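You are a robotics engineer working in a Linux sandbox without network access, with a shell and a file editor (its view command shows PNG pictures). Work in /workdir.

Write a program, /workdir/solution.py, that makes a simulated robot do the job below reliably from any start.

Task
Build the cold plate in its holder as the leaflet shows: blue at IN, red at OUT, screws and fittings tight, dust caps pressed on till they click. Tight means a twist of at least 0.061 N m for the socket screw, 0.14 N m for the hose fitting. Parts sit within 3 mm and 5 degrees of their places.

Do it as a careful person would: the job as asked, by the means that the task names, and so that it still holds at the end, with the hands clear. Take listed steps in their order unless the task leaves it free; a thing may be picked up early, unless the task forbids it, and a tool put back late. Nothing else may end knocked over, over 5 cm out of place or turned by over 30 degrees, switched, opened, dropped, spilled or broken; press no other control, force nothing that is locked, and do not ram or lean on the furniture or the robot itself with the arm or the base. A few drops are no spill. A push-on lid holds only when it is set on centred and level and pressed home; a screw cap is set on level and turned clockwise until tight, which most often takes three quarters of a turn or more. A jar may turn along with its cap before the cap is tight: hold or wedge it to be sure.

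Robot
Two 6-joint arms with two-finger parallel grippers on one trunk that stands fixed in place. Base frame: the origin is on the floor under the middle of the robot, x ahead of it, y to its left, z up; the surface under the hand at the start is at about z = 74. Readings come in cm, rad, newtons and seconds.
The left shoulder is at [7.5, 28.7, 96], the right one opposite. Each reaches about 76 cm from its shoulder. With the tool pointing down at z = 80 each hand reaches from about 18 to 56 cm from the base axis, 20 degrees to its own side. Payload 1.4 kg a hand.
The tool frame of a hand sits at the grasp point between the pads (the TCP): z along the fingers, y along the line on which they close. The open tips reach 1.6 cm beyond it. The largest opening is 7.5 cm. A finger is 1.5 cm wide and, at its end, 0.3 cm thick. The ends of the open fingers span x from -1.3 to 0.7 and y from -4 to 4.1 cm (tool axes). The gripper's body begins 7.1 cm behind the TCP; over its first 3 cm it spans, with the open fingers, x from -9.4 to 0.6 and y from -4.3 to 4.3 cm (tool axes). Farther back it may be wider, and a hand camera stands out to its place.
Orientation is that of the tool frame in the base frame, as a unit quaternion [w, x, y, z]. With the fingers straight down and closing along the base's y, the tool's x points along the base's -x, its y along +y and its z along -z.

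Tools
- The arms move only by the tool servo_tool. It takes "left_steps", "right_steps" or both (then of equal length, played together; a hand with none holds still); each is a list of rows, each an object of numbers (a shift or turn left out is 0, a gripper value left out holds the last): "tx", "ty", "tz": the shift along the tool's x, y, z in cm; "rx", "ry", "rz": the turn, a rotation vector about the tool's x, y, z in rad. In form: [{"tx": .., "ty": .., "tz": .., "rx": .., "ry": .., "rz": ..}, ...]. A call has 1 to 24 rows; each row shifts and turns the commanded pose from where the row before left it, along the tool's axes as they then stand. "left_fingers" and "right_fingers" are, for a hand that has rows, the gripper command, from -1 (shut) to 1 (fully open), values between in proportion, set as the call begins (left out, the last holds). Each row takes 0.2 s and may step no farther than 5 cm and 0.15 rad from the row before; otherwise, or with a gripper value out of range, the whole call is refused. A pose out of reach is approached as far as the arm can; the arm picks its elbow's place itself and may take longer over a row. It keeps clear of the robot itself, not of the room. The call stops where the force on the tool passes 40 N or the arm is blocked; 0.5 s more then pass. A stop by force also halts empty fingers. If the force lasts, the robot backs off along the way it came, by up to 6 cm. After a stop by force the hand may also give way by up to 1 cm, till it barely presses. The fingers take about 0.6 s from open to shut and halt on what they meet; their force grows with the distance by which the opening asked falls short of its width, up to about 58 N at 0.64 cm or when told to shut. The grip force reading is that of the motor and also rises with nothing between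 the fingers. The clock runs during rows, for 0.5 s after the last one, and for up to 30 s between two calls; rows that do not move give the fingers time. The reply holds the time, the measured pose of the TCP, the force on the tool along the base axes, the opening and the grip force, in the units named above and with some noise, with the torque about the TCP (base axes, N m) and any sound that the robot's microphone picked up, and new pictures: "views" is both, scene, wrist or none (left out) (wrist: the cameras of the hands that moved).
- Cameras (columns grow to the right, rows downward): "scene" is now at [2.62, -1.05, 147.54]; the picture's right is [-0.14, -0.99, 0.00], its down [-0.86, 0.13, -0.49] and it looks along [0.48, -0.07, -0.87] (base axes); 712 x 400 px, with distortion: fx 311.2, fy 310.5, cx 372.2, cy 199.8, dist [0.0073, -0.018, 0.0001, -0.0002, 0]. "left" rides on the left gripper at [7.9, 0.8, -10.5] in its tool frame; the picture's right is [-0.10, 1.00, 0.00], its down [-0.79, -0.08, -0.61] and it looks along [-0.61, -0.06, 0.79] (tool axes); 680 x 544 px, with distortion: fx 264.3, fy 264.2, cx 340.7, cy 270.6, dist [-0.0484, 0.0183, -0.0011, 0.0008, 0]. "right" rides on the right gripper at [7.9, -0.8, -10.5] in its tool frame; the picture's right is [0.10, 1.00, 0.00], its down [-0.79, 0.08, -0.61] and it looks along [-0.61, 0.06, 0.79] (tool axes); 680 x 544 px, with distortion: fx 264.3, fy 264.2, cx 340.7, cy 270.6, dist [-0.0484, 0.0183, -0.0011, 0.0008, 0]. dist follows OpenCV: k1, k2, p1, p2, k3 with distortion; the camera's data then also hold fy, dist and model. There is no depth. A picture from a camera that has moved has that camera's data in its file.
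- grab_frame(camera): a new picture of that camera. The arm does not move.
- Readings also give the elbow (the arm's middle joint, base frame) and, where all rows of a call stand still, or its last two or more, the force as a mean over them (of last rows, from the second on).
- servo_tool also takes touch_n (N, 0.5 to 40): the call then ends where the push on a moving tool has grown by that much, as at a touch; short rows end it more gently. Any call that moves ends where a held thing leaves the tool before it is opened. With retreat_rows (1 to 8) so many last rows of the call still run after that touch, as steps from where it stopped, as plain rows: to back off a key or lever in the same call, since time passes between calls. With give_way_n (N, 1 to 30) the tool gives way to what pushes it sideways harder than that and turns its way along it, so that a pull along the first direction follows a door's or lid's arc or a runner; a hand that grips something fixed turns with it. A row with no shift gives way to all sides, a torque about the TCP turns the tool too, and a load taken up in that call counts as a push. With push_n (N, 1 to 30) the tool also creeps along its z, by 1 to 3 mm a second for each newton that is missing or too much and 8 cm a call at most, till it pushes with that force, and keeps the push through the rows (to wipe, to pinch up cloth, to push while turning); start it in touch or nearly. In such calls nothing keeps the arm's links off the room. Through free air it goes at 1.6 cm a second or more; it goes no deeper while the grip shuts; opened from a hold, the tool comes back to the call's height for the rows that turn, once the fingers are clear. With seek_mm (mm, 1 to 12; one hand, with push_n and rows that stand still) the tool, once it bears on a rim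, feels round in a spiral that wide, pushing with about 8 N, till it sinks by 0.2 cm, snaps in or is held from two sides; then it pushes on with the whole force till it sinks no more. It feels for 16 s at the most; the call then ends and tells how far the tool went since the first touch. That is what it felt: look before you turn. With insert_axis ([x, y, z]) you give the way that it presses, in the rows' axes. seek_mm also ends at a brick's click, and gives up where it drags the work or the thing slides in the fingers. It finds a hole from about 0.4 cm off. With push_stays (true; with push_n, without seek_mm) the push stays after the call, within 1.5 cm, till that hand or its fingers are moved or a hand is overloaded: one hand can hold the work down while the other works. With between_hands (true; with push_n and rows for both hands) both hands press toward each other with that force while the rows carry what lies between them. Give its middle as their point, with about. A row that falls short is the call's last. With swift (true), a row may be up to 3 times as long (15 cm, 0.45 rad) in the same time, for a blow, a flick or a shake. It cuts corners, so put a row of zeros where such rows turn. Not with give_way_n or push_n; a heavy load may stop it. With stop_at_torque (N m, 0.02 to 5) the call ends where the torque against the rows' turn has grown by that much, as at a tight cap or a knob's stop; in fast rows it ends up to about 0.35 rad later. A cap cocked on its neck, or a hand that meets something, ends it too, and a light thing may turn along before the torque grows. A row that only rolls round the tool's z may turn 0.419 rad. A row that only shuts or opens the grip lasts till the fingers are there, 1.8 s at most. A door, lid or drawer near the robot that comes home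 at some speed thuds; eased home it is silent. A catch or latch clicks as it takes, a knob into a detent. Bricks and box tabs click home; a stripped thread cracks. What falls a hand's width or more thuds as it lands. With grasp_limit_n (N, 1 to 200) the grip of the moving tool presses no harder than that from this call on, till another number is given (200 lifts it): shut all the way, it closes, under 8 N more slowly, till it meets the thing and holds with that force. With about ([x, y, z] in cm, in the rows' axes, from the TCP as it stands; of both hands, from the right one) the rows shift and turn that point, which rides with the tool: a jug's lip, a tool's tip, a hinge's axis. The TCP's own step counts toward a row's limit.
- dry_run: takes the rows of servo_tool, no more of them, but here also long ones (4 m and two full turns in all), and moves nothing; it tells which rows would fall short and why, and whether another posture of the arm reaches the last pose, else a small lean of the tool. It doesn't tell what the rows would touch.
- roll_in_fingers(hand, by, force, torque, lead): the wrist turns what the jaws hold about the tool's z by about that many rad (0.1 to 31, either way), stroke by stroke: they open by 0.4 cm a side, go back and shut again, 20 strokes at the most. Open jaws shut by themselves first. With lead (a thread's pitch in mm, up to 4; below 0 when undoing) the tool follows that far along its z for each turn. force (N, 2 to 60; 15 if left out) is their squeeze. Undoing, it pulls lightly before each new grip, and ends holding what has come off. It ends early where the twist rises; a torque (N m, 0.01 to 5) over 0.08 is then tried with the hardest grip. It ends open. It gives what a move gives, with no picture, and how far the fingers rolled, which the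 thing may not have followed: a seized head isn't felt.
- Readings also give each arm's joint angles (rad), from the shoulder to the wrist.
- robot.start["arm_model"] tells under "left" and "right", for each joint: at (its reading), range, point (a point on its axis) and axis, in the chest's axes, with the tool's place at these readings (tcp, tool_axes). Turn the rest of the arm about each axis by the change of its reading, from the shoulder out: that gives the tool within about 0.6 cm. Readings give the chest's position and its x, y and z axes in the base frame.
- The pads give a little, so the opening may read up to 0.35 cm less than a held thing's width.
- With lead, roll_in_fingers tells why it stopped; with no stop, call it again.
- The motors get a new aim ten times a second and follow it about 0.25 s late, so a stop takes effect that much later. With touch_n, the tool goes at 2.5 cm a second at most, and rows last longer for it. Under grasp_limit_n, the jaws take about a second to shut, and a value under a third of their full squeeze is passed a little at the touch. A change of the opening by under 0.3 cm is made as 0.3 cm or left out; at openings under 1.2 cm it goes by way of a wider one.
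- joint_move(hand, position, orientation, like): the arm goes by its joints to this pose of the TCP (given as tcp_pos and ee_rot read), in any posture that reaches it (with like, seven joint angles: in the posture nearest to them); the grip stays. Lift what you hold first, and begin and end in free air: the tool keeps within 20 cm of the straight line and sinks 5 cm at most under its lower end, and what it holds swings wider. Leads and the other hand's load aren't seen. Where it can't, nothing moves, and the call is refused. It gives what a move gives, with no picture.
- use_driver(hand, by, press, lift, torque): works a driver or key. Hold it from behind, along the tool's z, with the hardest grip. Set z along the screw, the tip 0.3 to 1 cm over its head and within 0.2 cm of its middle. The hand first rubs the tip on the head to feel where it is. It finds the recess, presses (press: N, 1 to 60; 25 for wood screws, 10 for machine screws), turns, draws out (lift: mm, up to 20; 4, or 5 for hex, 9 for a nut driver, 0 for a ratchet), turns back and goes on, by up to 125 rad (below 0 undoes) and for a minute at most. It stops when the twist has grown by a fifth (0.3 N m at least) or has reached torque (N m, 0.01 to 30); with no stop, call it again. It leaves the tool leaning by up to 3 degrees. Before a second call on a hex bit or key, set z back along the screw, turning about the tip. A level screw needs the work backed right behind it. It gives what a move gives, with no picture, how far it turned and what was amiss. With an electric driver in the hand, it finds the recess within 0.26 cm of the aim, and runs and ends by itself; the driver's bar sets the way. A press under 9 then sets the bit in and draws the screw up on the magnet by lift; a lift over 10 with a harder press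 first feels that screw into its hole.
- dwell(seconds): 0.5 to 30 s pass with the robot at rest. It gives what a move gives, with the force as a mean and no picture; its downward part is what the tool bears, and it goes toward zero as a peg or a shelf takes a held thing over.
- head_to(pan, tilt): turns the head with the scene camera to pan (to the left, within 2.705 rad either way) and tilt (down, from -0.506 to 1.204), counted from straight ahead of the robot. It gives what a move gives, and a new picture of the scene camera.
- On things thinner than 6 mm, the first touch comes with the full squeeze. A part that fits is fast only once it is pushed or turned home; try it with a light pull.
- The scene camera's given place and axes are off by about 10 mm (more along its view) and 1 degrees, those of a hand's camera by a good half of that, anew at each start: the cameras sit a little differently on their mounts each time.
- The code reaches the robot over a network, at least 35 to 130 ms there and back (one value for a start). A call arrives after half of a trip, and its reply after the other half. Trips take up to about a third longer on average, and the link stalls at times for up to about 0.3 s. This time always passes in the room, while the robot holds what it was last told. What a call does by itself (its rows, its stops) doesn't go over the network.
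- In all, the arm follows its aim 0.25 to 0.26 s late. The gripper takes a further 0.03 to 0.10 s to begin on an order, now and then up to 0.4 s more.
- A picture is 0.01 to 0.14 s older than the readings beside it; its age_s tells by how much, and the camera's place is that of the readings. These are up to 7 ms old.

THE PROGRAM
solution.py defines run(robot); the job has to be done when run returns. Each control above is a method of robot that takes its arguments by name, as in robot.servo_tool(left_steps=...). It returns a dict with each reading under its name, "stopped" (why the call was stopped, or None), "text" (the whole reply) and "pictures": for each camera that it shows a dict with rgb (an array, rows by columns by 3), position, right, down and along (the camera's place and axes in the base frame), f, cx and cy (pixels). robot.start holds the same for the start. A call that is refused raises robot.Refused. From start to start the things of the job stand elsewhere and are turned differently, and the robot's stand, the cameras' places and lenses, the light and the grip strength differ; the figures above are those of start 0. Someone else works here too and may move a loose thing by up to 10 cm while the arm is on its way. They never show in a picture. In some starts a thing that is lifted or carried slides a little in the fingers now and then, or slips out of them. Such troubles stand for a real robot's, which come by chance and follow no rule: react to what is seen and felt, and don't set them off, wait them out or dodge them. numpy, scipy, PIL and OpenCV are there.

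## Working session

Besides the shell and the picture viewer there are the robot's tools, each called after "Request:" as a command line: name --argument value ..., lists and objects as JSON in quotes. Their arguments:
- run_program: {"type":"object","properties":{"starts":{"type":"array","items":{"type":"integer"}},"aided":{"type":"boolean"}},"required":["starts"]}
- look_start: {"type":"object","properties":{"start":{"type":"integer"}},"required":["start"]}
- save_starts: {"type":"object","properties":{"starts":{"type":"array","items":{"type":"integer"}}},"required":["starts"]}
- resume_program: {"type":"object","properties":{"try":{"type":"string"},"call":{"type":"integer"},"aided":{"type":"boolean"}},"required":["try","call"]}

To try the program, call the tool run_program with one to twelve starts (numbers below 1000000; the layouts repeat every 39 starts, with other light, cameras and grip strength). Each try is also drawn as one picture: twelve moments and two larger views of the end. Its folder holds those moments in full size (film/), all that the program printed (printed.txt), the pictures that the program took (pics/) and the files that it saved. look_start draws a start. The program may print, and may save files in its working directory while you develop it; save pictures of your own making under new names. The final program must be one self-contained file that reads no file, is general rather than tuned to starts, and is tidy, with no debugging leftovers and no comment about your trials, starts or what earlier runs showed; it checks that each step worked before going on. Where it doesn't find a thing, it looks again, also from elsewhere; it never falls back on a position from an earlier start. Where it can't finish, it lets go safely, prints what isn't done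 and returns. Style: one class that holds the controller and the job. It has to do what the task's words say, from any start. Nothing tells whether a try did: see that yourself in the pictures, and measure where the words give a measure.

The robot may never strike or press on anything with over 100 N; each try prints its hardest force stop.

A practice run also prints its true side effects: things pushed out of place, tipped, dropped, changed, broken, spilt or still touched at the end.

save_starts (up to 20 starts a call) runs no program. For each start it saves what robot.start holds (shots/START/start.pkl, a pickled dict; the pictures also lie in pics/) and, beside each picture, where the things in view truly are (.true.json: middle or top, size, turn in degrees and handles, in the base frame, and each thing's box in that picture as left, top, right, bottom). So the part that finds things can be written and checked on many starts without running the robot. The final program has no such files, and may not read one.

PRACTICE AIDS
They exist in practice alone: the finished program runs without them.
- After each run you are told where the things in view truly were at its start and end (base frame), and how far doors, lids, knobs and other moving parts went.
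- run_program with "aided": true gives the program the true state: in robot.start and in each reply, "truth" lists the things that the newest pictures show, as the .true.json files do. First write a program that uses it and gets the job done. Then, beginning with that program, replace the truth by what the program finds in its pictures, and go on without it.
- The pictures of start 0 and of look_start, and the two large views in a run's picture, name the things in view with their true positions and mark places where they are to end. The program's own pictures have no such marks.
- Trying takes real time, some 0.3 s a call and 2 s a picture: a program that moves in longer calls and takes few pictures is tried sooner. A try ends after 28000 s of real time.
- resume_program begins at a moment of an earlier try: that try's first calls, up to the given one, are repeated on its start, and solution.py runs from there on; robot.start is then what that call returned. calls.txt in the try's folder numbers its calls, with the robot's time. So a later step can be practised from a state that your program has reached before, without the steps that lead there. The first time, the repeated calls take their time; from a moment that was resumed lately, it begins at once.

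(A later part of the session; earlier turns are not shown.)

```bash
cd /workdir; cp -r src /tmp/src_bak12; which black ruff yapf autopep8 pyflakes 2>/dev/null; awk 'length>120{print FILENAME":"FNR": "length}' src/*.py | wc -l; awk 'length>120{print FILENAME":"FNR":"$0}' src/*.py | sed 's/^src\///' | cut -c1-200
```

```text
85
30_parts.py:13:PARTS = {"gasket": 1, "manifold": 1, "base": 1, "fin": 2, "blue fitting": 1, "red fitting": 1, "blue cap": 1, "red cap": 1,
30_parts.py:21:    return np.vstack([line_edge((a + EY * opening / 2) * mirror, (b + EY * opening / 2) * mirror, out * mirror, DARK, 0.08, 0)
30_parts.py:29:    hulls = [[(x, s * (opening / 2 + y), z) for z, back, inner, outer in pair for x in (back, 0.57) for y in (inner, outer)]
30_parts.py:94:    holes = hole_edges(GASKET_HEIGHT, 0.26, hollow) + [ring_edge((x, 0, GASKET_HEIGHT), 0.21, hollow, 12) for x in (4.9, -4.9)]
30_parts.py:114:    head, tip = (np.percentile(brightness(view, T, box_hulls([block((0.3, 0.3), z + 0.4, foot=z)], 0)[0]), 90) for z in (2.25, 0.1))
30_parts.py:132:    inner, rim = (sample(view.image, project(view, apply(T, centres + ring_edge(0, r, ANY)[:, :3]))) for r in (0.36, 0.6))
30_parts.py:156:HANDLING = {"telltale": None, "likeness": None, "slants": (), "weight": 0, "drop": 0, "within": 0.06, "circles": (), "snug": False, "press": 0}
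30_parts.py:160:    return SimpleNamespace(outline=outline, half=half, height=height, profile=None, boxes=[block(half, height), *extras],
30_parts.py:171:    rims = np.vstack([ring_edge(z * EZ, radius, ANY, 16)[:, :3] for row in profile for z, radius in (row[:2], row[2:4])])
30_parts.py:172:    return SimpleNamespace(outline=outline, height=height, profile=profile, half=(max(row[1] for row in profile),) * 2, rims=rims,
30_parts.py:185:                         *(block((0.55, 0.6), HOLDER_HEIGHT + 0.55, (x, y)) for x in (2.65, -2.65) for y in (5.4, -5.4))),
30_parts.py:192:                       hues=(10, 44), weight=4, squeeze=50, tips=0.08, gate=0.75, slack=0.35, circles=((0.2, 2), (0.4, 2))),
30_parts.py:200:                          marks=((2.7, 0.41, BRIGHT), (2.7, 0.22, DARK)), hues=None, telltale=screw_telltale, likeness=screw_likeness, squeeze=30,
30_parts.py:201:                          tips=1.95, waists=(2.45, 1.4, 0.6), rest=1.49, side_height=0.33, gate=2.22, drop=1.25, slack=0.4),
30_parts.py:202:    **{f"{colour} fitting": turned_shape((0, 0.62, 0.45, 0.62, ANY), (0.45, 1.09, 1.5, 1.09, tint), (1.5, 0.45, 3.2, 0.45, ANY),
30_parts.py:205:                                         rest=math.pi / 2, side_height=1.09, slants=((1.97, 1.0), (1.2, 1.4), (0.8, 1.5)),
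30_parts.py:219:           **{f"{colour} fitting": SimpleNamespace(torque=0.14, turns=3.0, way=0.4, width=2.15, tips=0.25) for colour in TINTS}}
30_parts.py:236:    return SimpleNamespace(mark=object(), kind=kind, T=T, shape=shape, boxes=boxes or shape.boxes, fitted=False, sure=False,
30_parts.py:277:    """The tool pose with the fingers' lowest corner at that height and, over the point, the pads' middle or a place aside of it."""
30_parts.py:293:        holds = [(T[:3, 3] + shift * level[:3, k], T[2, 3] + shape.tips, yaw_of(level[:3, k]), 0, 2 * half, 2 * abs(shift))
30_parts.py:303:        holds += [(middle(thing), along + math.pi / 2, aside, shape.height, 0.6 + 3 * abs(aside)) for aside in (0, 0.5, -0.5)]
30_parts.py:307:    for roll, (point, tips, heading, aside, width, flaw), back, skew in itertools.product(rolls, holds, (0, math.pi), skews):
30_parts.py:313:                hold=functools.partial(grip_pose, point, tips, heading + back, aside=aside, frame=inverse(level) @ rolled),
30_parts.py:341:    tips = np.outer((1, 2, 3, 4, 5, 8), EY * math.pi / 8) if shape.profile else np.kron(np.c_[[0.15, 0.3, 0.45]], (EX, EY))
30_parts.py:350:        return [thing.T @ pose(0.25 * EZ) @ turned_about(np.eye(4), 0.55 * thing.shape.height * EZ, rot(turn * EZ)[:, 0] * 0.14)
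30_parts.py:355:    return [thing.T @ flat(0, 0, rise, turn) @ pose(0 * EZ, rot(tip)) for tip, rise in tips for turn in np.arange(-0.3, 0.31, 0.1)]
40_motion.py:22:            aim=self.motors(hand), swing=self.motors(hand)[0], way=np.ones(6), sag=np.zeros(6), band=FRICTION_BAND.copy(),
40_motion.py:23:            errors=ERROR_MEAN.copy(), sightings=[], drift=np.eye(4), white=np.ones(3), held=None, grip=None, grasp=None, tried=[])
40_motion.py:92:            self.call("joint_move", hand=hand, position=self.now[hand + "_tcp_pos"], orientation=self.now[hand + "_ee_rot"],
40_motion.py:114:            aims.append(np.clip(aim - (push or 0) * jacobian(hand, q)[2] / STIFFNESS, JOINT_LOW - 0.05, JOINT_HIGH + 0.05))
40_motion.py:156:        self.drive(hand, [self.solve(hand, shifted(T, -d * EZ)) + lead for d in np.linspace(0, depth, int(depth / 0.2) + 2)[1:]])
40_motion.py:177:        """What a hand has to keep off. In close work its fingers may come near the plates; alone, the other arm is away.
40_motion.py:183:        boxes = [(shifted(thing.T @ frame, -sunk * thing.fitted * EZ), half, close and thing.fitted and not thing.shape.profile)
40_motion.py:204:        return min(gaps.min(), between.min(initial=99) - 2.5, (balls[TIP_BALLS:, 2] - balls[TIP_BALLS:, 3]).min() - TABLE)
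40_motion.py:216:            return min(least, load[:, 2].min() - TABLE, box_gaps(np.c_[load, np.zeros(len(load))], around.frames, around.halves).min())
40_motion.py:217:        probes = np.vstack([np.linspace(a, b, int(np.abs(b - a).max() / 0.05) + 2) for a, b in itertools.pairwise(path)])
40_motion.py:230:        """A joint path to T and its risk: over the top of everything but no higher than need be, backing off first if it has to."""
40_motion.py:262:        places = {h: true_tool(h, joints_for(h, pose((28, 50 * SIDE[h], 102), attitude(0.7 * SIDE[h], 0.35))), arm.errors)[0]
50_sight.py:40:        """The clear tool pose nearest to that heading and lean from which the camera sees the point past the fingers."""
50_sight.py:42:        for share, extra in sorted(itertools.product((1, 0.7, 0.4, 0), (0, 0.15, -0.15, 0.3, -0.3, 0.5, -0.5, 0.7, -0.7)),
50_sight.py:44:            T = pose(point, attitude(radial + share * wrap(heading - radial), lean + extra)) @ pose((-2.5, 0, -distance))
50_sight.py:50:        """Takes a hand's camera to where it sees the point, along the line of sight that wish rates best; tells if it could."""
50_sight.py:54:        sights, poses = zip(*((attitude(heading, lean) @ unit((*ray, 1)) * distance * stretch, pose(point, attitude(heading, lean)))
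50_sight.py:65:                    and obstructed(point - sights[k], ring_edge(point + 0.2 * EZ, 0.6, ANY, 6)[:, :3], boxes).mean() < 0.4
50_sight.py:74:        """Brings a hand's camera to see the other's load past its fingers and across its line of sight; tells if it could."""
50_sight.py:80:            x, _, z = (load + out * ((other.grip.width / 2 - load[..., 1:2] * np.sign(out[:, 1:2])) / (np.abs(out[:, 1:2]) + 0.01))).T
50_sight.py:90:                                            (-0.6, 0.8, 14, 0), (-1.2, 0.4, 13, 0), (-0.3, 0.4, 12, -6), (0, 0.5, 11, 0)):
50_sight.py:100:            fits = [fit_pose([view], T, holder_outline, (2, 2, 2, 0.1, 0.1, 0.1), (14, 8, 4, 2, 2)) for T in guesses[:2]]
50_sight.py:115:        guesses = sweep(view, [pose(view.T[:3, 2] * depth) for depth in np.arange(-1.5, 1.6, 0.3)], lambda eye: edges, 2.2)
50_sight.py:116:        fits = [fit_pose([view], T, lambda eye: edges, (1, 1, 1, 0.02, 0.02, 0.02), (14, 8, 4, 2, 2)) for _, T in guesses[:4]]
50_sight.py:143:        """The outline of the things, in the first one's frame, less what other things hide; a lifted one shows against any colour."""
50_sight.py:163:        """Puts a view right by the holder and its topmost plate, and with it the arm's place, unless it is of a point elsewhere."""
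50_sight.py:173:            fit = max(fit, fit_pose([view], guess, outline, np.multiply(spread, 2), (12, 8, 4, 2, 2)), key=lambda fit: fit.score)
50_sight.py:200:        It can slide and turn only in the plane of the pads, and counts as slid if that betters the score by more than doubt.
55_survey.py:9:            fits = [best_fit(views, [flat(x, y, TABLE, turn) for turn in (0, 0.05, -0.05)], SHAPES["bench"], 7, (2, 2, 0.1), level)
55_survey.py:23:            self.things.append(make_thing("leaflet", flat(*on_level(views[0].T[:3, 3], T[:3, 3], TABLE), yaw_of(T[:3, 0]))))
55_survey.py:26:        """For each point: how much the view shows the colour of such a part there, and if no known thing explains it."""
55_survey.py:84:        self.survey(views, apply(T, list(itertools.product(np.arange(-5.25, 6, 1.5), np.arange(-8.25, 9, 1.5), [0]))) if views else ())
55_survey.py:103:        """Two views of a thing from the nearer hand, looking down by that sine; the second from aside, toward one of its ends."""
55_survey.py:107:        if not self.vantage(hand, centre, lambda rays: -2 * np.abs(rays[:, 2] + slope) / slope ** 2, 15.5 + 0.7 * reach, thing):
55_survey.py:112:        if self.vantage(hand, centre, lambda rays: (4 * np.minimum(norm(rays - first), 0.6 / slope) - np.abs(rays[:, 2] + slope)
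55_survey.py:130:            fit.score *= min(5 * max(np.mean(np.multiply(*self.traces("screw", view, body(seen)))) for view in views), 1.4)
55_survey.py:148:        """Notes that such a part has been sought or tried in vain there, and is to be believed only above that score."""
55_survey.py:156:        """The loose parts of a kind, each measured where it lies now. One that has gone is sought nearby, then all over."""
55_survey.py:167:                self.survey([view for hand in HANDS for view in self.overview(hand, self.beat(hand) + shift * EX, distance)])
55_survey.py:185:        return sorted((thing for thing in self.assembly() if thing.shape.half == PLATE), key=lambda thing: thing.T[2, 3])
60_handling.py:12:        """How well the hand can work at T and leave it upward; minus infinity where it cannot. Only round a plate may the jaws slope."""
60_handling.py:18:        return self.comfort(hand, T) + 2.5 * math.sqrt(min(gap, 1.2)) - min(10 * abs(T[2, 1]), 2) if gap > 0.1 else -np.inf
60_handling.py:49:                        options.append(SimpleNamespace(merit=merit, hand=hand, way=number, lean=lean, hold=hold, width=way.width,
60_handling.py:56:        """Poses on the table's free parts before and beside the holder, each in many directions, at the base frame's height."""
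60_handling.py:63:            places = places[(box_gaps(balls, around.frames, around.halves).min(0) > 0) & (balls[:, 0] - width > x - 18.5)]
60_handling.py:70:            merit = grips[k].merit + self.ease(grips[k].hand, T @ grips[k].hold, grips[k].width + 2.5, around[grips[k].hand])
60_handling.py:79:            legs = [sorted(starts, key=lambda grip: -grip.merit)[:60]] + ([self.grips(make_thing(thing.kind, rest), at_goal, goals)] if onward else [])
60_handling.py:98:        around = {hand: self.surroundings(hand, False, thing, True, sunk=0.1 if thing.shape.profile else 0.6) for hand in HANDS}
60_handling.py:131:            arm.held, arm.grip, arm.grasp, grip.origin = thing, grip, inverse(self.tool(hand)) @ thing.T, T @ inverse(grip.hold)
60_handling.py:211:            if attempt and norm(offset(self.tool(hand) @ arm.grasp, hover) * (1, 1, 0.2, 1, 1, span)) < within * (1.1 + 0.2 * attempt):
60_handling.py:222:        """Tells if the hand holds a fitting so deep in a port that its thread may have taken; it must not be pulled then."""
70_job.py:30:        """Sets a snug part down lightly, again and again with a bettered aim, until it lands in its pocket; tells if it has."""
70_job.py:91:        """Counts the part in if it is seen to sit in one of the seats. A push fit that stands proud is first pressed again."""
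70_job.py:111:            poses = [grip_pose(point, tips, self.bearing(hand, point) + turn, lean) for turn in STROKE_STEP * np.arange(11, -12, -1)]
70_job.py:115:                    options.append((len(run) - 12 * abs(lean - 0.2) + 3 * self.comfort(hand, np.array(run)).mean(), hand, run))
70_job.py:129:        """Turns a screw or a fitting down with the fingertips, the last of the way in short steps, until it twice feels tight."""
70_job.py:172:                self.move(hand, [self.raised(hand, self.tool(hand), self.tool(hand)[2, 3] + rise) for rise in (1, 2, 3)], push=0)
70_job.py:183:        """Moves a loose thing on toward a seat, or with none to a free part of the table; tells if there was a way to try."""
70_job.py:234:        """Looks well at a plate that is in doubt. If it has left its seat, it is mounted again, and later what stood in it."""
```

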